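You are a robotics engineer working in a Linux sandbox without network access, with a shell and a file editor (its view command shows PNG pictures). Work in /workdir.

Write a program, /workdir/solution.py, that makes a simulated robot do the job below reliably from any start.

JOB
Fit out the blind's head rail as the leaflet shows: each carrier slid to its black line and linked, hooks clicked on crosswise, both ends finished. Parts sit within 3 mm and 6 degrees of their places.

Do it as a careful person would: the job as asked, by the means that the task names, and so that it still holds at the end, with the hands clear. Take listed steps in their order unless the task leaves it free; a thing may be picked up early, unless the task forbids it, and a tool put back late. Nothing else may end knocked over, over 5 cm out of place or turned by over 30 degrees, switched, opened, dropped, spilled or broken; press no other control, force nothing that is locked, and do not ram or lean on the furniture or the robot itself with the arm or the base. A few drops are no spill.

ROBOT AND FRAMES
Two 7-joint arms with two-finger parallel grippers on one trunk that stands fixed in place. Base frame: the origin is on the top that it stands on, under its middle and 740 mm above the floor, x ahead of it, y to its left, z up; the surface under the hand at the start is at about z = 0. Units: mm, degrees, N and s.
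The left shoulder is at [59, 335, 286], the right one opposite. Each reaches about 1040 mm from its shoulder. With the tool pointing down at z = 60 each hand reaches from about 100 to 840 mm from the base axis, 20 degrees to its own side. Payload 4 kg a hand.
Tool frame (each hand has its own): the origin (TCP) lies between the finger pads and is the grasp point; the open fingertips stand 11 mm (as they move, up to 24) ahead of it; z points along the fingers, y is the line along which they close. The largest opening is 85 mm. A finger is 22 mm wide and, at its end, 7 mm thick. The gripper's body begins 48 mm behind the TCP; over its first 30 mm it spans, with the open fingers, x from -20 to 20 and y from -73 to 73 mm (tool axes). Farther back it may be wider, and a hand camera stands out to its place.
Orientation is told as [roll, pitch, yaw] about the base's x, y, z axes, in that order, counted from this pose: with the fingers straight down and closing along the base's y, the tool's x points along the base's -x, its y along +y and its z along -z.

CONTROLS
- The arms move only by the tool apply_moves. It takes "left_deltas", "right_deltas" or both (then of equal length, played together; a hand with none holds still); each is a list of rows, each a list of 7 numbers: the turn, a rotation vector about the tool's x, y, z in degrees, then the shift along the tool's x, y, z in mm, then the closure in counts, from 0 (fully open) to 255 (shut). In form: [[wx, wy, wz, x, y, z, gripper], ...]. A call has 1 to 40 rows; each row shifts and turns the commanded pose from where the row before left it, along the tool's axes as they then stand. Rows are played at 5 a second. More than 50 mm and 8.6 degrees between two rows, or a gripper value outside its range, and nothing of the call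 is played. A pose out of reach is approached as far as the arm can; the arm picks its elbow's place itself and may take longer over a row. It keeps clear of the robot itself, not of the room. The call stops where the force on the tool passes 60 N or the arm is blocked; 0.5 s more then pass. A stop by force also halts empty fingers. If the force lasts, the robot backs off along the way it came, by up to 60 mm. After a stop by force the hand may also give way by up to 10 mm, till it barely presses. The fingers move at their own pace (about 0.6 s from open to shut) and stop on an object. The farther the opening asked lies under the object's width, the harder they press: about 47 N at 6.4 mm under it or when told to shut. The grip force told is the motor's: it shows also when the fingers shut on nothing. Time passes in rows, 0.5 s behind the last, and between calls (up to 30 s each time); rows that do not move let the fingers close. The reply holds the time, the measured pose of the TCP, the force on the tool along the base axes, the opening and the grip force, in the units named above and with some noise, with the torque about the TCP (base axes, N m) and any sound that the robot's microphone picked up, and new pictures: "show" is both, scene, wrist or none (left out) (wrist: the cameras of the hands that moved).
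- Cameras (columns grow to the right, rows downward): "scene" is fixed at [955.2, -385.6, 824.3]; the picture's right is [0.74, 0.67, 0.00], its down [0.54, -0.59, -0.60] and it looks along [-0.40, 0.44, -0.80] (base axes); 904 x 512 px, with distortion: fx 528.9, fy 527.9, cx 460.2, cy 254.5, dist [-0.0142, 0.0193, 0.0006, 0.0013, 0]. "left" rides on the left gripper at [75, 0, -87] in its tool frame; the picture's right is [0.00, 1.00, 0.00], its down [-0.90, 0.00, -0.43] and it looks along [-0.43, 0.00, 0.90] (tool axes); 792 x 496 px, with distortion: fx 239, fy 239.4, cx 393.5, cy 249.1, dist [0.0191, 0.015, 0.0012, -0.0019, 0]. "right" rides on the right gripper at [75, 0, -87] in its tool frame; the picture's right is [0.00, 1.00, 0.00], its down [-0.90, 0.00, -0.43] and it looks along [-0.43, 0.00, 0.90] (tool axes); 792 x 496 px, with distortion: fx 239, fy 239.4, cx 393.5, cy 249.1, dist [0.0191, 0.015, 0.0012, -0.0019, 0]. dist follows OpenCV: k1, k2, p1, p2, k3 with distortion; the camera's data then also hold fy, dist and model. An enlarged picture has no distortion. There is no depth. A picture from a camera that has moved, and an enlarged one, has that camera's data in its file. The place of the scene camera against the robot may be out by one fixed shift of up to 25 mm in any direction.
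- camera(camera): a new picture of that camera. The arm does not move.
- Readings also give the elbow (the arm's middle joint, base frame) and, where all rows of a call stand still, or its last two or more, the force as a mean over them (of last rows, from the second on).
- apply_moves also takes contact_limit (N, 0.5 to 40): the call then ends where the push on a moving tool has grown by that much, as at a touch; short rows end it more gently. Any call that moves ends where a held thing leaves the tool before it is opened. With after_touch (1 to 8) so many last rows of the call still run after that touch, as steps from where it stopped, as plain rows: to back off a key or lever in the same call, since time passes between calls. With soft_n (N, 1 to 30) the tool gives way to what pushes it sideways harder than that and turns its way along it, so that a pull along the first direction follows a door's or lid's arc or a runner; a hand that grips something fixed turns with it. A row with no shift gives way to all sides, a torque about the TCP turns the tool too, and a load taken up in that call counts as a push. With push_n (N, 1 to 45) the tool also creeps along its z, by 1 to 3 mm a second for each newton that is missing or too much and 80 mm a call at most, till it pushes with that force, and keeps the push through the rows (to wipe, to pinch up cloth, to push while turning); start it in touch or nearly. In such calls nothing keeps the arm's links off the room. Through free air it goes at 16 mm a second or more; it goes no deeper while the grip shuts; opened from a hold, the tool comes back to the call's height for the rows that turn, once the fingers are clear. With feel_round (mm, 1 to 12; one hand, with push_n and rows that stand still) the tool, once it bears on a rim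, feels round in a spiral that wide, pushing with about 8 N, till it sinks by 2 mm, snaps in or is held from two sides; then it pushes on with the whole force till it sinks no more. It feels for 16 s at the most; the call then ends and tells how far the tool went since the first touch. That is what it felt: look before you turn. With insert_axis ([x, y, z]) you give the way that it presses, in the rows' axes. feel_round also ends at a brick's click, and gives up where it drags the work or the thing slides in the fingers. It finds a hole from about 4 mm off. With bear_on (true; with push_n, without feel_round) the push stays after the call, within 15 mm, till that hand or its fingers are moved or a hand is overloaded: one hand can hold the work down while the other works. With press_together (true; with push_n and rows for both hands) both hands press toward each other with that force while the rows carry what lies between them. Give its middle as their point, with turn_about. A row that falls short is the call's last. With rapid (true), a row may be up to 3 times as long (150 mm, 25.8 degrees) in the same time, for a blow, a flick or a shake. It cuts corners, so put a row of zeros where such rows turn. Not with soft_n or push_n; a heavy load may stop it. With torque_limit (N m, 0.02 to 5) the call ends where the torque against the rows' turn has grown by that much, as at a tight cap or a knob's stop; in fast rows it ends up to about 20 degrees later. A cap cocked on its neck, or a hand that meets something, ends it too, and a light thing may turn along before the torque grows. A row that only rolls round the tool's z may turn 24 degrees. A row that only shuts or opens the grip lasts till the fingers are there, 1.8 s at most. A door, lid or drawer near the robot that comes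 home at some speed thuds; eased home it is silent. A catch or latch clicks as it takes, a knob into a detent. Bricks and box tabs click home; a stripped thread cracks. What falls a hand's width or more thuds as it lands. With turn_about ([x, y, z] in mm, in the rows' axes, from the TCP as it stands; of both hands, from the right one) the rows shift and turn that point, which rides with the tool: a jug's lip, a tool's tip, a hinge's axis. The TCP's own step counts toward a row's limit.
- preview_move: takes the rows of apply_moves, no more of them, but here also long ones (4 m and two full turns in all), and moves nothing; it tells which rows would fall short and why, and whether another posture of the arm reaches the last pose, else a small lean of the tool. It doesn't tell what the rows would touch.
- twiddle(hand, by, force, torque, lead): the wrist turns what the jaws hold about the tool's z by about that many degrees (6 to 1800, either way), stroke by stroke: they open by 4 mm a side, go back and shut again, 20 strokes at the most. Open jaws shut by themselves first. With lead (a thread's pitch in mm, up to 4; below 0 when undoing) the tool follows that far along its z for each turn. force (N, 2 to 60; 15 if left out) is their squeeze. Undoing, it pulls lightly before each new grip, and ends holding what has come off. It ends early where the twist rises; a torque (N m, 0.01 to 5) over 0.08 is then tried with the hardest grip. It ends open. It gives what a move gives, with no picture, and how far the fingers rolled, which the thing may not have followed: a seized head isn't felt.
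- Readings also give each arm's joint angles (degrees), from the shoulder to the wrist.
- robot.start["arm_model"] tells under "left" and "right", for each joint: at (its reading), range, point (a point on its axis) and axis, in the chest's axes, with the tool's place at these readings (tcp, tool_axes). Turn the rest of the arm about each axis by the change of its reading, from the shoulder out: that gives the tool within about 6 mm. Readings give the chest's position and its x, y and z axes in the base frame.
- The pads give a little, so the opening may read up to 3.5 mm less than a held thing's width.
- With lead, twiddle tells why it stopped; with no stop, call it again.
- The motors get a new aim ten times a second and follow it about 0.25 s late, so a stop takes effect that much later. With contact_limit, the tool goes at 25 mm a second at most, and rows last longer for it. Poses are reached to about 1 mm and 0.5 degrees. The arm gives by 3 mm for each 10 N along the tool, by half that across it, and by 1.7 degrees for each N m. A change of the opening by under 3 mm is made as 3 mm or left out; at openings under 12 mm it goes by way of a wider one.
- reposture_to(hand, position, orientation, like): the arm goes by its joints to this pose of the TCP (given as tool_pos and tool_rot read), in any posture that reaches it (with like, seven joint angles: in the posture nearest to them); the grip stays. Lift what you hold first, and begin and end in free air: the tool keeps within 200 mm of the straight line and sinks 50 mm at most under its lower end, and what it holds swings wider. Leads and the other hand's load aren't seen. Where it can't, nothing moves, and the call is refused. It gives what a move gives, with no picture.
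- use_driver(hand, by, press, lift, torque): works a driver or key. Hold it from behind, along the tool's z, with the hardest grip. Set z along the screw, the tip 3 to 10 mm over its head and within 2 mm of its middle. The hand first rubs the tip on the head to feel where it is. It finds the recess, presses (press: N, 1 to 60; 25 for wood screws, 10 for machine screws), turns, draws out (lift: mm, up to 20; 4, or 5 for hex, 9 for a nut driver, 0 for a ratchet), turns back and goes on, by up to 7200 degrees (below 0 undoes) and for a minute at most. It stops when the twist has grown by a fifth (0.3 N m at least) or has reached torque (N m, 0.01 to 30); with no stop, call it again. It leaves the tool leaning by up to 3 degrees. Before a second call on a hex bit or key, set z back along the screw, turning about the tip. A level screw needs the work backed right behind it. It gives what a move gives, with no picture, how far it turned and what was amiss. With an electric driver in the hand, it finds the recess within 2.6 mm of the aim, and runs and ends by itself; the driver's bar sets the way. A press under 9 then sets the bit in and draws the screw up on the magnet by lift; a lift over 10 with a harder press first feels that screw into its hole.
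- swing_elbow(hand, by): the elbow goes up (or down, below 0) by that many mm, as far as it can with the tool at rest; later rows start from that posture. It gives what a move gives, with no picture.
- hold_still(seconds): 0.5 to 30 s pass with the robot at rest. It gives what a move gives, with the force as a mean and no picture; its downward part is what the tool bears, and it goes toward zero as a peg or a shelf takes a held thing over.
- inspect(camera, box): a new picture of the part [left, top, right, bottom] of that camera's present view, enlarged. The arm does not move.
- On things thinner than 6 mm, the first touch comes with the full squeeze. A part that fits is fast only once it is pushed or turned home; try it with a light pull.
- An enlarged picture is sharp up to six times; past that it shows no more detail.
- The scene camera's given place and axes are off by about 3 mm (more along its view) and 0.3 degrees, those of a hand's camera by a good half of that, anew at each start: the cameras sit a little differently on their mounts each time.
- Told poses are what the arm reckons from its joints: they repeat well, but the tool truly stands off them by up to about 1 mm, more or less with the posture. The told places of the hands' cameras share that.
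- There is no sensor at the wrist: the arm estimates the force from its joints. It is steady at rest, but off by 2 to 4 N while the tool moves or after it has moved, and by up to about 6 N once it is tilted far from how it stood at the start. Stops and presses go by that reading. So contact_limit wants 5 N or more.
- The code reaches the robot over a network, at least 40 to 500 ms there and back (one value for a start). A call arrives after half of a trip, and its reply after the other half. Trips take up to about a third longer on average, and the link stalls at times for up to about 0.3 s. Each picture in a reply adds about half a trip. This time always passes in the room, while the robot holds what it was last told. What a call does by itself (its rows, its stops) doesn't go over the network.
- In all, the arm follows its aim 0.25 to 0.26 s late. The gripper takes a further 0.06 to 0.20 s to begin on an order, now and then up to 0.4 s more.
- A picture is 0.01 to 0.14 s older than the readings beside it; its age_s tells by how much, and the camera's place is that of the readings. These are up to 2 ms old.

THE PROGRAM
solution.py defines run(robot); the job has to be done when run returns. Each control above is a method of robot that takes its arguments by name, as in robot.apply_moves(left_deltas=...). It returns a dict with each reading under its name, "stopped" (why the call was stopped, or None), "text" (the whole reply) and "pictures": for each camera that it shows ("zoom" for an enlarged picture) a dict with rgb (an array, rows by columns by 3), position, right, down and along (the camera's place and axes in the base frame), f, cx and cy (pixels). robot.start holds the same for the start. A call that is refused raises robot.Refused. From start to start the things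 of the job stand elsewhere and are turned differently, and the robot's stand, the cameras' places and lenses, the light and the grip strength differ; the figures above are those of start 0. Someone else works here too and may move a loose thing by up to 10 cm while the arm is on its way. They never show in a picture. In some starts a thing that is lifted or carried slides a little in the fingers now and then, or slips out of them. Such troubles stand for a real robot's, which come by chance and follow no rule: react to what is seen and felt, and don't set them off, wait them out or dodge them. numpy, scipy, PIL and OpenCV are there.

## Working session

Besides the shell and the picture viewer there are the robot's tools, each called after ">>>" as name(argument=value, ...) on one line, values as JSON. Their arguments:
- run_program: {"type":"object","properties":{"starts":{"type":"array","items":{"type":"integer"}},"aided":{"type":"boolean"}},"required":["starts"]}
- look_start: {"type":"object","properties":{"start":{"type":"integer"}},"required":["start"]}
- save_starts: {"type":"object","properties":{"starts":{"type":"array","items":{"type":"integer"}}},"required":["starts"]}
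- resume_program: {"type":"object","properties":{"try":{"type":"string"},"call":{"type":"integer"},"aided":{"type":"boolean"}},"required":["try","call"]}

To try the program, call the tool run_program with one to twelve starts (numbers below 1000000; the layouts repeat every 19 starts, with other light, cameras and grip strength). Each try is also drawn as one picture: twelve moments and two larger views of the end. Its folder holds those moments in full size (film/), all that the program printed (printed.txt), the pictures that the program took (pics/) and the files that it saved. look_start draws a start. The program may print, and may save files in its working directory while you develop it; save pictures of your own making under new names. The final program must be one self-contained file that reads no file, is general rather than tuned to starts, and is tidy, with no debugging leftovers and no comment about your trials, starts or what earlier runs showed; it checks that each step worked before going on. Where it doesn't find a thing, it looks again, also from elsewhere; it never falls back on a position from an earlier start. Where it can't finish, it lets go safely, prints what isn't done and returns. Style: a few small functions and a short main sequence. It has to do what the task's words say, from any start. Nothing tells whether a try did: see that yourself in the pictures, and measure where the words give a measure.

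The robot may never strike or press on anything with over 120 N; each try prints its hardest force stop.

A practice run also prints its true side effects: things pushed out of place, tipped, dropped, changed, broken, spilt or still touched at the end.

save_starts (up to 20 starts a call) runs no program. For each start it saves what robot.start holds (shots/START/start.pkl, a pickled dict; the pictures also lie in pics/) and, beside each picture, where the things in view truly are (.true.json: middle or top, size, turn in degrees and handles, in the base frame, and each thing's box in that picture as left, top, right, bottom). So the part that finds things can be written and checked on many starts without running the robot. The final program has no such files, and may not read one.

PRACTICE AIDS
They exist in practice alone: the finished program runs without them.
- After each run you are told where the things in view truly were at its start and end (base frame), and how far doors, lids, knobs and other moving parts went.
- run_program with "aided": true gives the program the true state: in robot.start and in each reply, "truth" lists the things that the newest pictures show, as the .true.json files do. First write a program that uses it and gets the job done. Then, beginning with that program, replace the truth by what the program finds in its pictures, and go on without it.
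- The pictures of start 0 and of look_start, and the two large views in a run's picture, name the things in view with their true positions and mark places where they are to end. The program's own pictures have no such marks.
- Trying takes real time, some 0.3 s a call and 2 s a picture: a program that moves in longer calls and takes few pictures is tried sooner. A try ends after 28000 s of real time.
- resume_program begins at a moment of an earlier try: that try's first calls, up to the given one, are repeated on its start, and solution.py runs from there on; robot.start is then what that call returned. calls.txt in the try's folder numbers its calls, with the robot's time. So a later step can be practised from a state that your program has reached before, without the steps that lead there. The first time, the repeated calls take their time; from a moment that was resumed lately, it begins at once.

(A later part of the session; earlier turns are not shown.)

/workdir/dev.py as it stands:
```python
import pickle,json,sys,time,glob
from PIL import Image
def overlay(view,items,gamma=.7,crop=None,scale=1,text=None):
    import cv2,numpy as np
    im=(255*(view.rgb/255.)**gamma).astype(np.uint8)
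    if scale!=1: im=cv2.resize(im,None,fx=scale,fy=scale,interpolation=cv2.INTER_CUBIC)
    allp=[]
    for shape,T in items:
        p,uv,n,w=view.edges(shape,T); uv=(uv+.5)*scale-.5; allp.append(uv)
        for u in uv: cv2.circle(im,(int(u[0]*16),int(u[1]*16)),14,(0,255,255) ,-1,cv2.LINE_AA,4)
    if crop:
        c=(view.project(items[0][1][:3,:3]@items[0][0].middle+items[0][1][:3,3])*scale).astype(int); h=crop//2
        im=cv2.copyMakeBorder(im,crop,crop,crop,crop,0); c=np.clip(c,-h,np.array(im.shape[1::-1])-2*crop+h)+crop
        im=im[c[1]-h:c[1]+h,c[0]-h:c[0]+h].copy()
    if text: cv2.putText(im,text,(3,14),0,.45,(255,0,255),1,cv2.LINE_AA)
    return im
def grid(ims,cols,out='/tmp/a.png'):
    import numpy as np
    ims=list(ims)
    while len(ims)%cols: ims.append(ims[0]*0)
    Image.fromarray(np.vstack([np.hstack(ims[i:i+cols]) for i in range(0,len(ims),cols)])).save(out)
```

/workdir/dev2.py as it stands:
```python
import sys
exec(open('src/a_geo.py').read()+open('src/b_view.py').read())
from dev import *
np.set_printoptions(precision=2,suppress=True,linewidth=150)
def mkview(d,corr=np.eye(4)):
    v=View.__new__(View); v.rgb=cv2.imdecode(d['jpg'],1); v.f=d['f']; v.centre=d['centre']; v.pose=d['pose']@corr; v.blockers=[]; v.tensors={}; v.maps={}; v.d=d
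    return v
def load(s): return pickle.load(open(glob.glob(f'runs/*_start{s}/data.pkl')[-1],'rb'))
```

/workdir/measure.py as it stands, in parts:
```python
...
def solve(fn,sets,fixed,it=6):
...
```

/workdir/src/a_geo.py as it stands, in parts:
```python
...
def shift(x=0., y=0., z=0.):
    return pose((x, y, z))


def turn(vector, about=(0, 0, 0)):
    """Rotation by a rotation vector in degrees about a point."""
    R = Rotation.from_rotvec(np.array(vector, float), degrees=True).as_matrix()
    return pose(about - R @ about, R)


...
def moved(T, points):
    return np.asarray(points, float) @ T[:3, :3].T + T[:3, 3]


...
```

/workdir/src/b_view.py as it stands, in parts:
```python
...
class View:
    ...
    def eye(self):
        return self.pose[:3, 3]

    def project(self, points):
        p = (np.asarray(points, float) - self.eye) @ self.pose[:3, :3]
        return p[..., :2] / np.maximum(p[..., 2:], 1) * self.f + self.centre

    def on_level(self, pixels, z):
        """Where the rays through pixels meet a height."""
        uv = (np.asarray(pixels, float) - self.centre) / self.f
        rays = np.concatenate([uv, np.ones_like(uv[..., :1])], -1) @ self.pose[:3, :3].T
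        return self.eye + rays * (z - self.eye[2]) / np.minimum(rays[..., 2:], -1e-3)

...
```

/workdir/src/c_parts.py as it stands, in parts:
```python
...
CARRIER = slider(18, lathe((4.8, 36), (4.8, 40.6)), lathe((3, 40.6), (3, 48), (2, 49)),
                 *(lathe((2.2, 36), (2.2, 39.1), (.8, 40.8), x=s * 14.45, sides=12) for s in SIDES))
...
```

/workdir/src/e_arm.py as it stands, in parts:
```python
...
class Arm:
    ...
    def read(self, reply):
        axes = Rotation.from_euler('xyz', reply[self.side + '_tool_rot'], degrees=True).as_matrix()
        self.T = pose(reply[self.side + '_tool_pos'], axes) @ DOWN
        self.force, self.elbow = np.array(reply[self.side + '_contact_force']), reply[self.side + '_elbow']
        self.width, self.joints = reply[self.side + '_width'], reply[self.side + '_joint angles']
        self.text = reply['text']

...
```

>>> run_program(starts=[67,68,69,70,71,72,73,74,75])

```text
start 67: the program ran to its end; ended at 22 s after 22 calls; force stops 0; side effects: none; picture: runs/020_start67/film.png
truly, at the start (base frame, mm): blind head rail middle [416.0, 33.0, 22.0], turned 87.0 degrees; slat carrier middle [579.0, 130.0, 33.0], turned -160.0 degrees; slat carrier middle [476.0, 178.0, 29.0], turned 112.0 degrees; slat carrier middle [559.0, 223.0, 33.0], turned 179.0 degrees; slat carrier middle [440.0, 317.0, 25.0], turned 21.0 degrees; slat carrier middle [682.0, 95.0, 29.0], turned -84.0 degrees; red end stop middle [648.0, 189.0, 26.0], turned -126.0 degrees; grey end plug middle [660.0, 304.0, 24.0], turned -13.0 degrees; blue spacer link middle [479.0, -230.0, 7.0], turned -89.0 degrees; blue spacer link middle [588.0, -239.0, 15.0], turned 56.0 degrees; blue spacer link middle [599.0, -137.0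, 15.0], turned 113.0 degrees; blue spacer link middle [635.0, -20.0, 15.0], turned 126.0 degrees; black slat hook middle [452.0, -290.0, 8.0], turned 147.0 degrees; black slat hook middle [528.0, -216.0, 25.0], turned 90.0 degrees; black slat hook middle [528.0, -160.0, 25.0], turned 90.0 degrees; black slat hook middle [537.0, -24.0, 16.0], turned 153.0 degrees
truly, at the end (base frame, mm): blind head rail middle [416.0, 33.0, 22.0], turned 87.0 degrees; slat carrier middle [579.0, 130.0, 33.0], turned -160.0 degrees; slat carrier middle [476.0, 178.0, 29.0], turned 112.0 degrees; slat carrier middle [559.0, 223.0, 33.0], turned 179.0 degrees; slat carrier middle [440.0, 317.0, 25.0], turned 21.0 degrees; slat carrier middle [682.0, 95.0, 29.0], turned -84.0 degrees; red end stop middle [648.0, 189.0, 26.0], turned -126.0 degrees; grey end plug middle [660.0, 304.0, 24.0], turned -13.0 degrees; blue spacer link middle [479.0, -230.0, 7.0], turned -89.0 degrees; blue spacer link middle [588.0, -239.0, 15.0], turned 56.0 degrees; blue spacer link middle [599.0, -137.0, 15.0], turned 113.0 degrees; blue spacer link middle [635.0, -20.0, 15.0], turned 126.0 degrees; black slat hook middle [452.0, -290.0, 8.0], turned 147.0 degrees; black slat hook middle [528.0, -216.0, 25.0], turned 90.0 degrees; black slat hook middle [528.0, -160.0, 25.0], turned 90.0 degrees; black slat hook middle [537.0, -24.0, 16.0], turned 153.0 degrees
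[0.82, 0.84]

start 68: the program ran to its end; ended at 20 s after 22 calls; force stops 0; side effects: none; picture: runs/020_start68/film.png
truly, at the start (base frame, mm): blind head rail middle [419.0, -54.0, 22.0], turned -90.0 degrees; slat carrier middle [681.0, 96.0, 29.0], turned -178.0 degrees; slat carrier middle [536.0, 258.0, 33.0], turned 36.0 degrees; slat carrier middle [459.0, 357.0, 25.0], turned -140.0 degrees; slat carrier middle [417.0, 262.0, 25.0], turned -67.0 degrees; slat carrier middle [591.0, 64.0, 30.0], turned -137.0 degrees; red end stop middle [665.0, 248.0, 26.0], turned -77.0 degrees; grey end plug middle [638.0, 156.0, 24.0], turned 180.0 degrees; blue spacer link middle [588.0, -247.0, 15.0], turned -90.0 degrees; blue spacer link middle [615.0, -190.0, 15.0], turned 180.0 degrees; blue spacer link middle [615.0, -130.0, 15.0], turned 180.0 degrees; blue spacer link middle [638.0, -36.0, 15.0], turned -154.0 degrees; black slat hook middle [508.0, -270.0, 16.0], turned 129.0 degrees; black slat hook middle [476.0, -223.0, 8.0], turned -20.0 degrees; black slat hook middle [521.0, -223.0, 16.0], turned -148.0 degrees; black slat hook middle [532.0, -33.0, 16.0], turned 65.0 degrees
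truly, at the end (base frame, mm): blind head rail middle [419.0, -54.0, 22.0], turned -90.0 degrees; slat carrier middle [681.0, 96.0, 29.0], turned -178.0 degrees; slat carrier middle [536.0, 258.0, 33.0], turned 36.0 degrees; slat carrier middle [459.0, 357.0, 25.0], turned -140.0 degrees; slat carrier middle [417.0, 262.0, 25.0], turned -67.0 degrees; slat carrier middle [591.0, 64.0, 30.0], turned -137.0 degrees; red end stop middle [665.0, 248.0, 26.0], turned -77.0 degrees; grey end plug middle [638.0, 156.0, 24.0], turned 180.0 degrees; blue spacer link middle [588.0, -247.0, 15.0], turned -90.0 degrees; blue spacer link middle [615.0, -190.0, 15.0], turned 180.0 degrees; blue spacer link middle [615.0, -130.0, 15.0], turned 180.0 degrees; blue spacer link middle [638.0, -36.0, 15.0], turned -154.0 degrees; black slat hook middle [508.0, -270.0, 16.0], turned 129.0 degrees; black slat hook middle [476.0, -223.0, 8.0], turned -20.0 degrees; black slat hook middle [521.0, -223.0, 16.0], turned -148.0 degrees; black slat hook middle [532.0, -33.0, 16.0], turned 65.0 degrees
[0.82, 0.83]

start 69: the program ran to its end; ended at 18 s after 22 calls; force stops 0; side effects: none; picture: runs/020_start69/film.png
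truly, at the start (base frame, mm): blind head rail middle [367.0, -9.0, 22.0], turned 88.0 degrees; slat carrier middle [471.0, 69.0, 33.0], turned 35.0 degrees; slat carrier middle [537.0, 120.0, 33.0], turned -1.0 degrees; slat carrier middle [475.0, 211.0, 33.0], turned 23.0 degrees; slat carrier middle [404.0, 275.0, 25.0], turned 128.0 degrees; slat carrier middle [590.0, 30.0, 33.0], turned 114.0 degrees; red end stop middle [532.0, 26.0, 26.0], turned 118.0 degrees; grey end plug middle [544.0, 350.0, 12.0], turned 96.0 degrees; blue spacer link middle [458.0, -210.0, 15.0], turned 145.0 degrees; blue spacer link middle [550.0, -223.0, 15.0], turned -177.0 degrees; blue spacer link middle [565.0, -180.0, 15.0], turned 180.0 degrees; blue spacer link middle [579.0, -128.0, 15.0], turned 153.0 degrees; black slat hook middle [544.0, -312.0, 16.0], turned 2.0 degrees; black slat hook middle [554.0, -366.0, 12.0], turned -92.0 degrees; black slat hook middle [436.0, -349.0, 8.0], turned -79.0 degrees; black slat hook middle [439.0, -62.0, 8.0], turned 65.0 degrees
truly, at the end (base frame, mm): blind head rail middle [367.0, -9.0, 22.0], turned 88.0 degrees; slat carrier middle [471.0, 69.0, 33.0], turned 35.0 degrees; slat carrier middle [537.0, 120.0, 33.0], turned -1.0 degrees; slat carrier middle [475.0, 211.0, 33.0], turned 23.0 degrees; slat carrier middle [404.0, 275.0, 25.0], turned 128.0 degrees; slat carrier middle [590.0, 30.0, 33.0], turned 114.0 degrees; red end stop middle [532.0, 26.0, 26.0], turned 118.0 degrees; grey end plug middle [544.0, 350.0, 12.0], turned 96.0 degrees; blue spacer link middle [458.0, -210.0, 15.0], turned 145.0 degrees; blue spacer link middle [550.0, -223.0, 15.0], turned -177.0 degrees; blue spacer link middle [565.0,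 -180.0, 15.0], turned 180.0 degrees; blue spacer link middle [579.0, -128.0, 15.0], turned 153.0 degrees; black slat hook middle [544.0, -312.0, 16.0], turned 2.0 degrees; black slat hook middle [554.0, -366.0, 12.0], turned -92.0 degrees; black slat hook middle [436.0, -349.0, 8.0], turned -79.0 degrees; black slat hook middle [439.0, -62.0, 8.0], turned 65.0 degrees
[0.78, 0.85]

start 70: the program ran to its end; ended at 24 s after 22 calls; force stops 0; side effects: none; picture: runs/020_start70/film.png
truly, at the start (base frame, mm): blind head rail middle [420.0, 30.0, 22.0], turned 90.0 degrees; slat carrier middle [568.0, 109.0, 33.0], turned -94.0 degrees; slat carrier middle [453.0, 324.0, 25.0], turned 170.0 degrees; slat carrier middle [567.0, 177.0, 33.0], turned 70.0 degrees; slat carrier middle [570.0, 316.0, 33.0], turned -11.0 degrees; slat carrier middle [678.0, 119.0, 30.0], turned -32.0 degrees; red end stop middle [625.0, 173.0, 26.0], turned 12.0 degrees; grey end plug middle [664.0, 375.0, 22.0], turned 174.0 degrees; blue spacer link middle [521.0, -195.0, 15.0], turned -175.0 degrees; blue spacer link middle [615.0, -190.0, 15.0], turned -180.0 degrees; blue spacer link middle [604.0, -119.0, 15.0], turned -164.0 degrees; blue spacer link middle [615.0, -70.0, 15.0], turned -180.0 degrees; black slat hook middle [538.0, -296.0, 16.0], turned 160.0 degrees; black slat hook middle [395.0, -291.0, 8.0], turned -53.0 degrees; black slat hook middle [426.0, -216.0, 8.0], turned 138.0 degrees; black slat hook middle [457.0, -86.0, 8.0], turned 146.0 degrees
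truly, at the end (base frame, mm): blind head rail middle [420.0, 30.0, 22.0], turned 90.0 degrees; slat carrier middle [568.0, 109.0, 33.0], turned -94.0 degrees; slat carrier middle [453.0, 324.0, 25.0], turned 170.0 degrees; slat carrier middle [567.0, 177.0, 33.0], turned 70.0 degrees; slat carrier middle [570.0, 316.0, 33.0], turned -11.0 degrees; slat carrier middle [678.0, 119.0, 30.0], turned -32.0 degrees; red end stop middle [625.0, 173.0, 26.0], turned 12.0 degrees; grey end plug middle [664.0, 375.0, 22.0], turned 174.0 degrees; blue spacer link middle [521.0, -195.0, 15.0], turned -175.0 degrees; blue spacer link middle [615.0, -190.0, 15.0], turned -180.0 degrees; blue spacer link middle [604.0, -119.0, 15.0], turned -164.0 degrees; blue spacer link middle [615.0, -70.0, 15.0], turned -180.0 degrees; black slat hook middle [538.0, -296.0, 16.0], turned 160.0 degrees; black slat hook middle [395.0, -291.0, 8.0], turned -53.0 degrees; black slat hook middle [426.0, -216.0, 8.0], turned 138.0 degrees; black slat hook middle [457.0, -86.0, 8.0], turned 146.0 degrees
[0.77, 0.85]

start 71: the program ran to its end; ended at 24 s after 22 calls; force stops 0; side effects: none; picture: runs/020_start71/film.png
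truly, at the start (base frame, mm): blind head rail middle [423.0, 14.0, 22.0], turned 90.0 degrees; slat carrier middle [555.0, 114.0, 33.0], turned 0.0 degrees; slat carrier middle [511.0, 336.0, 33.0], turned 158.0 degrees; slat carrier middle [558.0, 177.0, 33.0], turned -151.0 degrees; slat carrier middle [577.0, 329.0, 33.0], turned -127.0 degrees; slat carrier middle [683.0, 133.0, 29.0], turned 166.0 degrees; red end stop middle [619.0, 47.0, 7.0], turned 97.0 degrees; grey end plug middle [677.0, 69.0, 19.0], turned 56.0 degrees; blue spacer link middle [606.0, -224.0, 15.0], turned -145.0 degrees; blue spacer link middle [472.0, -292.0, 11.0], turned -128.0 degrees; blue spacer link middle [607.0, -99.0, 15.0], turned 173.0 degrees; blue spacer link middle [603.0, -37.0, 15.0], turned -42.0 degrees; black slat hook middle [481.0, -180.0, 9.0], turned -133.0 degrees; black slat hook middle [603.0, -316.0, 13.0], turned -76.0 degrees; black slat hook middle [594.0, -150.0, 16.0], turned -26.0 degrees; black slat hook middle [478.0, -90.0, 12.0], turned 165.0 degrees
truly, at the end (base frame, mm): blind head rail middle [423.0, 14.0, 22.0], turned 90.0 degrees; slat carrier middle [555.0, 114.0, 33.0], turned 0.0 degrees; slat carrier middle [511.0, 336.0, 33.0], turned 158.0 degrees; slat carrier middle [558.0, 177.0, 33.0], turned -151.0 degrees; slat carrier middle [577.0, 329.0, 33.0], turned -127.0 degrees; slat carrier middle [683.0, 133.0, 29.0], turned 166.0 degrees; red end stop middle [619.0, 47.0, 7.0], turned 97.0 degrees; grey end plug middle [677.0, 69.0, 19.0], turned 56.0 degrees; blue spacer link middle [606.0, -224.0, 15.0], turned -145.0 degrees; blue spacer link middle [472.0, -292.0, 11.0], turned -128.0 degrees; blue spacer link middle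 [607.0, -99.0, 15.0], turned 173.0 degrees; blue spacer link middle [603.0, -37.0, 15.0], turned -42.0 degrees; black slat hook middle [481.0, -180.0, 9.0], turned -133.0 degrees; black slat hook middle [603.0, -316.0, 13.0], turned -76.0 degrees; black slat hook middle [594.0, -150.0, 16.0], turned -26.0 degrees; black slat hook middle [478.0, -90.0, 12.0], turned 165.0 degrees
[0.82, 0.84]

start 72: the program ran to its end; ended at 20 s after 22 calls; force stops 0; side effects: none; picture: runs/020_start72/film.png
truly, at the start (base frame, mm): blind head rail middle [364.0, -68.0, 22.0], turned 88.0 degrees; slat carrier middle [450.0, 27.0, 33.0], turned 92.0 degrees; slat carrier middle [394.0, 210.0, 25.0], turned -18.0 degrees; slat carrier middle [565.0, 249.0, 33.0], turned 148.0 degrees; slat carrier middle [489.0, 259.0, 33.0], turned 158.0 degrees; slat carrier middle [603.0, 31.0, 33.0], turned -7.0 degrees; red end stop middle [579.0, -43.0, 7.0], turned 31.0 degrees; grey end plug middle [627.0, 160.0, 21.0], turned -51.0 degrees; blue spacer link middle [487.0, -253.0, 15.0], turned 83.0 degrees; blue spacer link middle [356.0, -325.0, 7.0], turned -20.0 degrees; blue spacer link middle [565.0, -230.0, 15.0], turned 180.0 degrees; blue spacer link middle [612.0, -185.0, 15.0], turned 24.0 degrees; black slat hook middle [403.0, -270.0, 8.0], turned -166.0 degrees; black slat hook middle [455.0, -392.0, 15.0], turned 75.0 degrees; black slat hook middle [347.0, -403.0, 8.0], turned -169.0 degrees; black slat hook middle [447.0, -55.0, 8.0], turned 120.0 degrees
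truly, at the end (base frame, mm): blind head rail middle [364.0, -68.0, 22.0], turned 88.0 degrees; slat carrier middle [450.0, 27.0, 33.0], turned 92.0 degrees; slat carrier middle [394.0, 210.0, 25.0], turned -18.0 degrees; slat carrier middle [565.0, 249.0, 33.0], turned 148.0 degrees; slat carrier middle [489.0, 259.0, 33.0], turned 158.0 degrees; slat carrier middle [603.0, 31.0, 33.0], turned -7.0 degrees; red end stop middle [579.0, -43.0, 7.0], turned 31.0 degrees; grey end plug middle [627.0, 160.0, 21.0], turned -51.0 degrees; blue spacer link middle [487.0, -253.0, 15.0], turned 83.0 degrees; blue spacer link middle [356.0, -325.0, 7.0], turned -20.0 degrees; blue spacer link middle [565.0, -230.0, 15.0], turned 180.0 degrees; blue spacer link middle [612.0, -185.0, 15.0], turned 24.0 degrees; black slat hook middle [403.0, -270.0, 8.0], turned -166.0 degrees; black slat hook middle [455.0, -392.0, 15.0], turned 75.0 degrees; black slat hook middle [347.0, -403.0, 8.0], turned -169.0 degrees; black slat hook middle [447.0, -55.0, 8.0], turned 120.0 degrees
[0.8, 0.83]

start 73: the program ran to its end; ended at 21 s after 22 calls; force stops 0; side effects: none; picture: runs/020_start73/film.png
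truly, at the start (base frame, mm): blind head rail middle [419.0, -62.0, 22.0], turned 90.0 degrees; slat carrier middle [584.0, -40.0, 29.0], turned 125.0 degrees; slat carrier middle [496.0, 45.0, 33.0], turned -68.0 degrees; slat carrier middle [576.0, 165.0, 33.0], turned -128.0 degrees; slat carrier middle [473.0, 239.0, 28.0], turned 179.0 degrees; slat carrier middle [679.0, 24.0, 30.0], turned 149.0 degrees; red end stop middle [661.0, 119.0, 26.0], turned 108.0 degrees; grey end plug middle [656.0, 180.0, 24.0], turned 163.0 degrees; blue spacer link middle [615.0, -350.0, 15.0], turned 180.0 degrees; blue spacer link middle [615.0, -290.0, 15.0], turned 180.0 degrees; blue spacer link middle [615.0, -230.0, 15.0], turned 180.0 degrees; blue spacer link middle [645.0, -106.0, 13.0], turned 148.0 degrees; black slat hook middle [408.0, -306.0, 9.0], turned 22.0 degrees; black slat hook middle [471.0, -402.0, 8.0], turned -65.0 degrees; black slat hook middle [503.0, -317.0, 16.0], turned -72.0 degrees; black slat hook middle [541.0, -229.0, 16.0], turned -2.0 degrees
truly, at the end (base frame, mm): blind head rail middle [419.0, -62.0, 22.0], turned 90.0 degrees; slat carrier middle [584.0, -40.0, 29.0], turned 125.0 degrees; slat carrier middle [496.0, 45.0, 33.0], turned -68.0 degrees; slat carrier middle [576.0, 165.0, 33.0], turned -128.0 degrees; slat carrier middle [473.0, 239.0, 28.0], turned 179.0 degrees; slat carrier middle [679.0, 24.0, 30.0], turned 149.0 degrees; red end stop middle [661.0, 119.0, 26.0], turned 108.0 degrees; grey end plug middle [656.0, 180.0, 24.0], turned 163.0 degrees; blue spacer link middle [615.0, -350.0, 15.0], turned 180.0 degrees; blue spacer link middle [615.0, -290.0, 15.0], turned 180.0 degrees; blue spacer link middle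 [615.0, -230.0, 15.0], turned 180.0 degrees; blue spacer link middle [645.0, -106.0, 13.0], turned 148.0 degrees; black slat hook middle [408.0, -306.0, 9.0], turned 22.0 degrees; black slat hook middle [471.0, -402.0, 8.0], turned -65.0 degrees; black slat hook middle [503.0, -317.0, 16.0], turned -72.0 degrees; black slat hook middle [541.0, -229.0, 16.0], turned -2.0 degrees
[0.8, 0.83]

start 74: the program ran to its end; ended at 24 s after 22 calls; force stops 0; side effects: none; picture: runs/020_start74/film.png
truly, at the start (base frame, mm): blind head rail middle [367.0, -133.0, 22.0], turned 90.0 degrees; slat carrier middle [488.0, -30.0, 33.0], turned 90.0 degrees; slat carrier middle [434.0, 29.0, 30.0], turned 12.0 degrees; slat carrier middle [550.0, 116.0, 33.0], turned 146.0 degrees; slat carrier middle [509.0, 26.0, 33.0], turned 158.0 degrees; slat carrier middle [634.0, -74.0, 28.0], turned 4.0 degrees; red end stop middle [536.0, -49.0, 26.0], turned 34.0 degrees; grey end plug middle [637.0, 140.0, 12.0], turned 45.0 degrees; blue spacer link middle [557.0, -386.0, 15.0], turned -46.0 degrees; blue spacer link middle [562.0, -322.0, 15.0], turned 5.0 degrees; blue spacer link middle [565.0, -280.0, 15.0], turned 180.0 degrees; blue spacer link middle [583.0, -217.0, 15.0], turned 79.0 degrees; black slat hook middle [357.0, -444.0, 8.0], turned -68.0 degrees; black slat hook middle [426.0, -309.0, 8.0], turned 90.0 degrees; black slat hook middle [449.0, -440.0, 15.0], turned -176.0 degrees; black slat hook middle [487.0, -224.0, 16.0], turned -7.0 degrees
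truly, at the end (base frame, mm): blind head rail middle [367.0, -133.0, 22.0], turned 90.0 degrees; slat carrier middle [488.0, -30.0, 33.0], turned 90.0 degrees; slat carrier middle [434.0, 29.0, 30.0], turned 12.0 degrees; slat carrier middle [550.0, 116.0, 33.0], turned 146.0 degrees; slat carrier middle [509.0, 26.0, 33.0], turned 158.0 degrees; slat carrier middle [634.0, -74.0, 28.0], turned 4.0 degrees; red end stop middle [536.0, -49.0, 26.0], turned 34.0 degrees; grey end plug middle [637.0, 140.0, 12.0], turned 45.0 degrees; blue spacer link middle [557.0, -386.0, 15.0], turned -46.0 degrees; blue spacer link middle [562.0, -322.0, 15.0], turned 5.0 degrees; blue spacer link middle [565.0, -280.0, 15.0], turned 180.0 degrees; blue spacer link middle [583.0, -217.0, 15.0], turned 79.0 degrees; black slat hook middle [357.0, -444.0, 8.0], turned -68.0 degrees; black slat hook middle [426.0, -309.0, 8.0], turned 90.0 degrees; black slat hook middle [449.0, -440.0, 15.0], turned -176.0 degrees; black slat hook middle [487.0, -224.0, 16.0], turned -7.0 degrees
[0.8, 0.84]

start 75: the program ran to its end; ended at 25 s after 22 calls; force stops 0; side effects: none; picture: runs/020_start75/film.png
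truly, at the start (base frame, mm): blind head rail middle [362.0, -25.0, 22.0], turned 92.0 degrees; slat carrier middle [616.0, 19.0, 25.0], turned 62.0 degrees; slat carrier middle [478.0, 168.0, 33.0], turned -104.0 degrees; slat carrier middle [402.0, 310.0, 25.0], turned 99.0 degrees; slat carrier middle [499.0, 268.0, 33.0], turned 82.0 degrees; slat carrier middle [613.0, 107.0, 28.0], turned 3.0 degrees; red end stop middle [579.0, 272.0, 26.0], turned -78.0 degrees; grey end plug middle [571.0, 232.0, 24.0], turned -73.0 degrees; blue spacer link middle [550.0, -344.0, 15.0], turned 158.0 degrees; blue spacer link middle [484.0, -333.0, 15.0], turned -114.0 degrees; blue spacer link middle [543.0, -275.0, 15.0], turned 178.0 degrees; blue spacer link middle [536.0, -99.0, 15.0], turned -92.0 degrees; black slat hook middle [379.0, -324.0, 9.0], turned -81.0 degrees; black slat hook middle [404.0, -192.0, 8.0], turned 160.0 degrees; black slat hook middle [417.0, -323.0, 9.0], turned -166.0 degrees; black slat hook middle [410.0, -124.0, 9.0], turned -78.0 degrees
truly, at the end (base frame, mm): blind head rail middle [362.0, -25.0, 22.0], turned 92.0 degrees; slat carrier middle [616.0, 19.0, 25.0], turned 62.0 degrees; slat carrier middle [478.0, 168.0, 33.0], turned -104.0 degrees; slat carrier middle [402.0, 310.0, 25.0], turned 99.0 degrees; slat carrier middle [499.0, 268.0, 33.0], turned 82.0 degrees; slat carrier middle [613.0, 107.0, 28.0], turned 3.0 degrees; red end stop middle [579.0, 272.0, 26.0], turned -78.0 degrees; grey end plug middle [571.0, 232.0, 24.0], turned -73.0 degrees; blue spacer link middle [550.0, -344.0, 15.0], turned 158.0 degrees; blue spacer link middle [484.0, -333.0, 15.0], turned -114.0 degrees; blue spacer link middle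 [543.0, -275.0, 15.0], turned 178.0 degrees; blue spacer link middle [536.0, -99.0, 15.0], turned -92.0 degrees; black slat hook middle [379.0, -324.0, 9.0], turned -81.0 degrees; black slat hook middle [404.0, -192.0, 8.0], turned 160.0 degrees; black slat hook middle [417.0, -323.0, 9.0], turned -166.0 degrees; black slat hook middle [410.0, -124.0, 9.0], turned -78.0 degrees
[0.81, 0.84]
```

```bash
cd /workdir && python - <<'EOF'
from dev2 import *
import matplotlib
EOF
python - <<'EOF'
from dev2 import *
import re
def truths(s):
    t=pickle.load(open(f'shots/{s%19}/start.pkl','rb'))
    import glob,json
    f=glob.glob(f'shots/{s%19}/pics/*scene*.true.json')[0]
    return json.load(open(f))
print(str(truths(57))[:600])
for s in range(57,76):
    d=load(s); out=[]
    for x in d['survey'][::2]:
        v=mkview(x); im=cv2.GaussianBlur(v.rgb,(0,0),2).astype(float)[::4,::4].reshape(-1,3)+4
        g=(im[:,1]>.97*im[:,0])&(im[:,1]>1.06*im[:,2])&(im[:,1]>50)&(im[:,1]<190)
        out.append((np.median(im[g],0)).astype(int).tolist()+[int(g.mean()*100)])
    print(s,out)
EOF
```

```text
{'time_s': 0.0, 'things': [{'name': 'blind head rail', 'centre': [423.0, 82.0, 22.0], 'size': [430.0, 42.0, 44.0], 'yaw': -89.0, 'tilt': 0, 'foot_top_z': [0.0, 44.0], 'box': [329, 156, 490, 296]}, {'name': 'slat carrier', 'centre': [507.0, 131.0, 33.0], 'size': [36.0, 33.0, 49.0], 'yaw': -160.0, 'tilt': 0, 'foot_top_z': [8.0, 57.0], 'box': [451, 213, 473, 238]}, {'name': 'slat carrier', 'centre': [594.0, 252.0, 33.0], 'size': [36.0, 33.0, 49.0], 'yaw': -179.0, 'tilt': 0, 'foot_top_z': [8.0, 57.0], 'box': [521, 201, 545, 227]}, {'name': 'slat carrier', 'centre': [570.0, 180.0, 33.0], 'size': [3
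57 [[118, 121, 97, 47], [126, 129, 104, 68], [97, 106, 86, 46], [99, 107, 87, 51]]
58 [[122, 126, 100, 49], [133, 136, 109, 62], [129, 139, 113, 47], [139, 149, 121, 62]]
59 [[126, 130, 106, 48], [128, 133, 107, 76], [110, 116, 96, 43], [110, 117, 96, 40]]
60 [[134, 144, 119, 40], [148, 160, 131, 47], [102, 110, 89, 36], [108, 117, 95, 61]]
61 [[124, 136, 113, 43], [127, 139, 115, 70], [117, 121, 99, 37], [123, 127, 104, 54]]
62 [[113, 121, 96, 38], [129, 139, 110, 53], [96, 105, 85, 43], [105, 114, 92, 70]]
63 [[102, 109, 91, 41], [108, 116, 96, 63], [89, 97, 79, 36], [98, 107, 87, 56]]
64 [[142, 155, 129, 68], [147, 157, 132, 52], [122, 130, 109, 22], [125, 135, 113, 42]]
65 [[124, 133, 109, 45], [141, 152, 124, 61], [131, 140, 111, 41], [125, 134, 106, 51]]
66 [[118, 127, 105, 37], [115, 124, 102, 57], [105, 116, 94, 44], [109, 122, 99, 66]]
67 [[101, 107, 87, 49], [104, 111, 90, 60], [110, 119, 96, 47], [105, 113, 90, 63]]
68 [[90, 98, 80, 51], [95, 103, 84, 73], [101, 108, 87, 45], [105, 112, 89, 52]]
69 [[116, 128, 106, 39], [136, 150, 124, 60], [116, 122, 98, 40], [110, 115, 92, 63]]
70 [[108, 117, 96, 50], [120, 131, 107, 53], [91, 101, 83, 47], [98, 108, 89, 70]]
71 [[119, 126, 101, 50], [129, 136, 109, 60], [96, 111, 95, 46], [107, 123, 105, 67]]
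72 [[114, 124, 100, 38], [128, 140, 113, 55], [94, 101, 80, 43], [113, 120, 95, 67]]
73 [[105, 113, 91, 44], [126, 135, 109, 59], [107, 117, 95, 52], [98, 107, 87, 68]]
74 [[120, 131, 106, 38], [126, 138, 111, 58], [113, 121, 94, 39], [103, 111, 86, 61]]
75 [[110, 116, 93, 36], [128, 135, 109, 54], [108, 113, 91, 42], [110, 115, 92, 68]]Traceback (most recent call last):
  File "<stdin>", line 2, in <module>
ModuleNotFoundError: No module named 'matplotlib'
```

```bash
cd /workdir && cat > t2.py <<'EOF'
from dev2 import *
def tints(v):
    r,g,b=np.log(cv2.GaussianBlur(v.rgb,(0,0),1.2).astype(np.float32)+8).transpose(2,0,1)
    t=np.dstack([r-b,g-(r+b)/2,g])
    m=(abs(t[...,0]-.15)<.17)&(abs(t[...,1]-.115)<.04)&(t[...,2]>4.2)
    return t-np.median(t[m],0)
ims=[]
for s,k in ((57,0),(64,0),(71,5),(68,3)):
    v=mkview(load(s)['survey'][k]); t=tints(v)
    f=lambda a,lo,hi: cv2.applyColorMap(np.clip((a-lo)/(hi-lo)*255,0,255).astype(np.uint8),cv2.COLORMAP_TURBO)[...,::-1]
    ims+=[v.rgb,f(t[...,0],-.5,1.2),f(t[...,1]-.0*t[...,0],-.2,.2)]
grid([cv2.resize(i,None,fx=.8,fy=.8) for i in ims],3)
EOF
python t2.py
```

```text
(no output)
```

View /tmp/a.png

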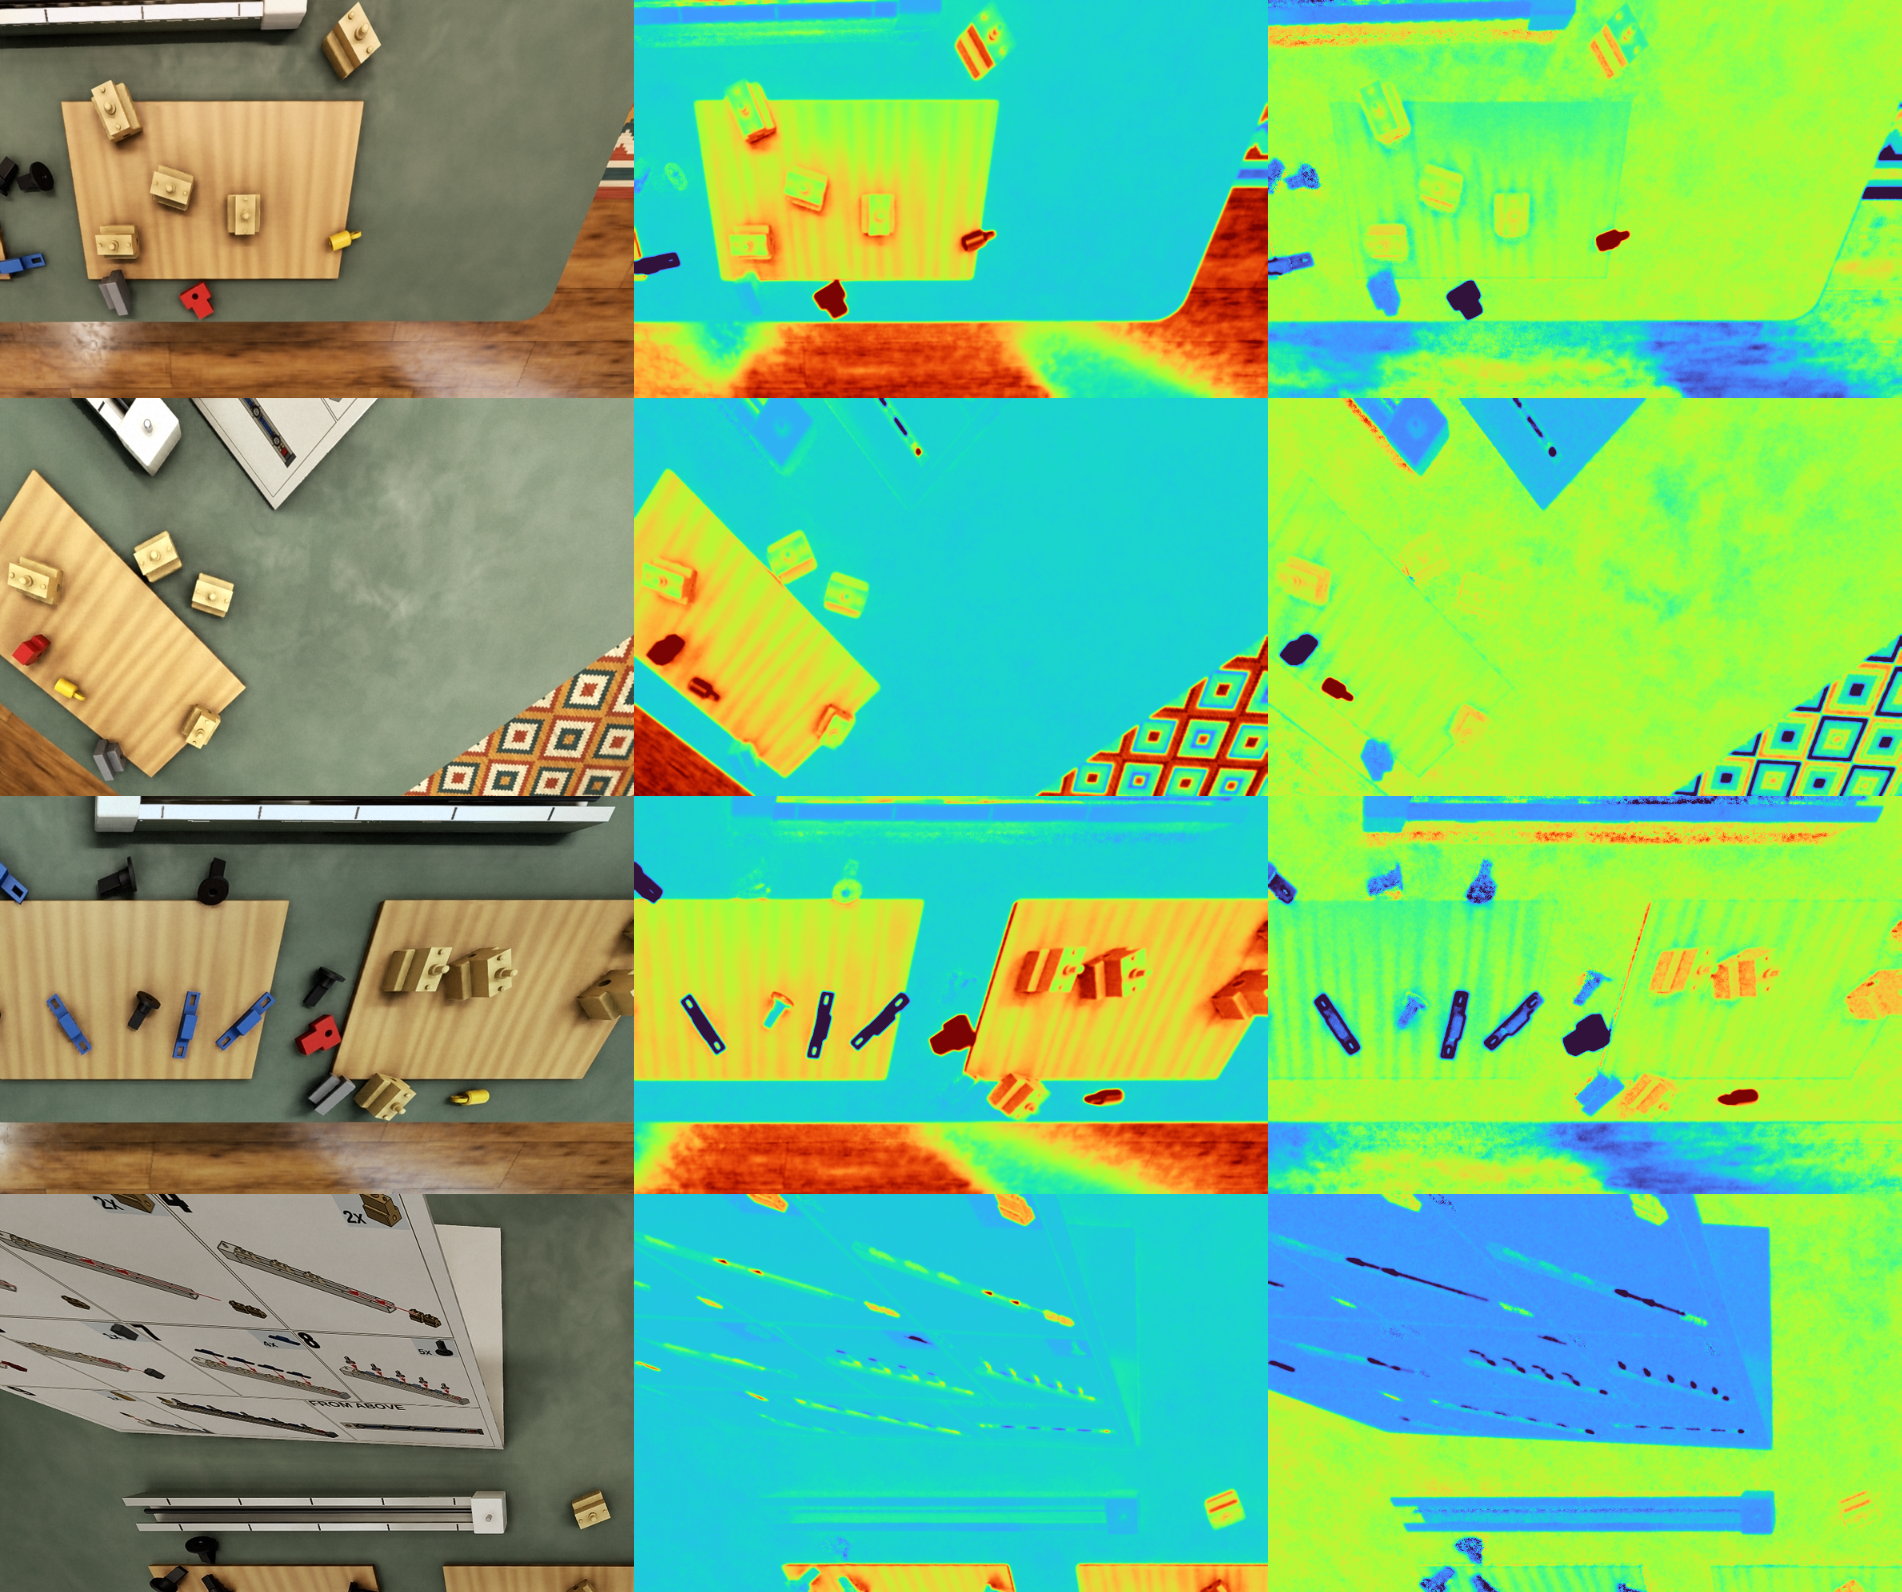

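```bash
cd /workdir && cat >> dev2.py <<'EOF'
exec(open('src/c_parts.py').read())
def truths(s):
    import json
    return json.load(open(glob.glob(f'shots/{s%19}/pics/*scene*.true.json')[0]))['things']
EOF
cat > t2.py <<'EOF'
from dev2 import *
def tints(v):
    r,g,b=np.log(cv2.GaussianBlur(v.rgb,(0,0),1.2).astype(np.float32)+8).transpose(2,0,1)
    t=np.dstack([r-b,g-(r+b)/2,g])
    m=(abs(t[...,0]-.15)<.17)&(abs(t[...,1]-.115)<.04)&(t[...,2]>4.2)
    return t-np.median(t[m],0)
S={k:[] for k in('car','wood','hook','plug','link','stop','table')}
for s in range(57,76):
    for x in load(s)['survey']:
        v=mkview(x); t=tints(v); M=np.zeros(t.shape[:2],np.uint8); near=M.copy()
        for th in truths(s):
            c=np.array(th['centre']); n=th['name']
            if 'carrier' in n:
                T=shift(c[0],c[1],c[2]-24.5)@turn(th['yaw']*Z)
                for so in CARRIER.solids: 
                    cv2.fillConvexPoly(M if th['tilt']==0 else near,cv2.convexHull(v.project(moved(T,so)).astype(np.int32)),1)
            else:
                k=[k for k in S if k in n]
                u=v.project(c).astype(int)
                if k and 5<u[0]<785 and 5<u[1]<490 and v.eye[0]>c[0]-200: S[k[0]].append(t[u[1]-2:u[1]+3,u[0]-2:u[0]+3].reshape(-1,3))
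        if x['T'][0,3]<500: continue
        e=cv2.erode(M,np.ones((7,7)))>0; S['car'].append(t[e][::10])
        g=v.on_level(np.dstack(np.meshgrid(np.arange(792),np.arange(496))),8)
        ring=(cv2.dilate(M,np.ones((61,61)))>0)&~(cv2.dilate(M,np.ones((7,7)))>0)&~(cv2.dilate(near,np.ones((25,25)))>0)&(g[...,0]<620)
        S['wood'].append(t[ring&(t[...,0]>.35)][::30]); S['table'].append(t[ring&(t[...,0]<.2)][::30])
col=dict(car=(255,255,0),wood=(255,100,0),hook=(255,255,255),plug=(150,150,255),link=(0,100,255),stop=(255,0,0),table=(0,255,0))
ims=[]
for (i,j,ri,rj) in((0,1,(-1.5,2),(-.4,.35)),(2,1,(-2.5,1),(-.4,.35)),(0,2,(-1.5,2),(-2.5,1))):
    im=np.zeros((600,640,3),np.float32)
    for k in S:
        p=np.vstack(S[k]); h=np.histogram2d(p[:,j],p[:,i],(600,640),(rj,ri))[0]
        im+=np.clip(cv2.GaussianBlur(h,(0,0),1)/len(p)*6000,0,1)[...,None]*col[k]
    im=np.clip(im,0,255).astype(np.uint8)
    for a in np.arange(-2.5,2,.5):
        x=int((a-ri[0])/(ri[1]-ri[0])*640); cv2.line(im,(x,0),(x,600),(60,60,60)); cv2.putText(im,'%.1f'%a,(x,12),0,.4,(255,255,255))
    for a in (np.arange(-.4,.4,.1) if j==1 else np.arange(-2.5,1,.5)):
        y=int((a-rj[0])/(rj[1]-rj[0])*600); cv2.line(im,(0,y),(640,y),(60,60,60)); cv2.putText(im,'%.1f'%a,(0,y),0,.4,(255,255,255))
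    ims.append(im)
grid(ims,3)
a,b=np.vstack(S['car']),np.vstack(S['wood']); b=b[(abs(b[:,1])<.12)]; a=a[(a[:,0]>.15)&(abs(a[:,1])<.2)]
w=np.linalg.solve(np.cov(a.T)+np.cov(b.T),a.mean(0)-b.mean(0)); w/=w[1]; print(w,np.percentile(a@w,[1,5,25,50,75]),np.percentile(b@w,[25,50,75,95,99]),sep='\n'); print(w*1000)
for k in S: print(k,np.percentile(np.vstack(S[k]),[3,25,50,75,97],axis=0).T.tolist().__repr__()[:0],np.percentile(np.vstack(S[k]),[3,25,50,75,97],axis=0).T.round(2).tolist())
EOF
python t2.py
```

```text
Traceback (most recent call last):
  File "/workdir/t2.py", line 24, in <module>
    ring=(cv2.dilate(M,np.ones((61,61)))>0)&~(cv2.dilate(M,np.ones((7,7)))>0)&~(cv2.dilate(near,np.ones((25,25)))>0)&(g[...,0]<620)
         ~~~~~~~~~~~~~~~~~~~~~~~~~~~~~~~~~~~~~~~~~~~~~~~~~~~~~~~~~~~~~~~~~~~~~~~~~~~~~~~~~~~~~~~~~~~~~~~~~~~~~~~~~~~^^~~~~~~~~~~~~~
ValueError: operands could not be broadcast together with shapes (498,792) (496,792) 
```

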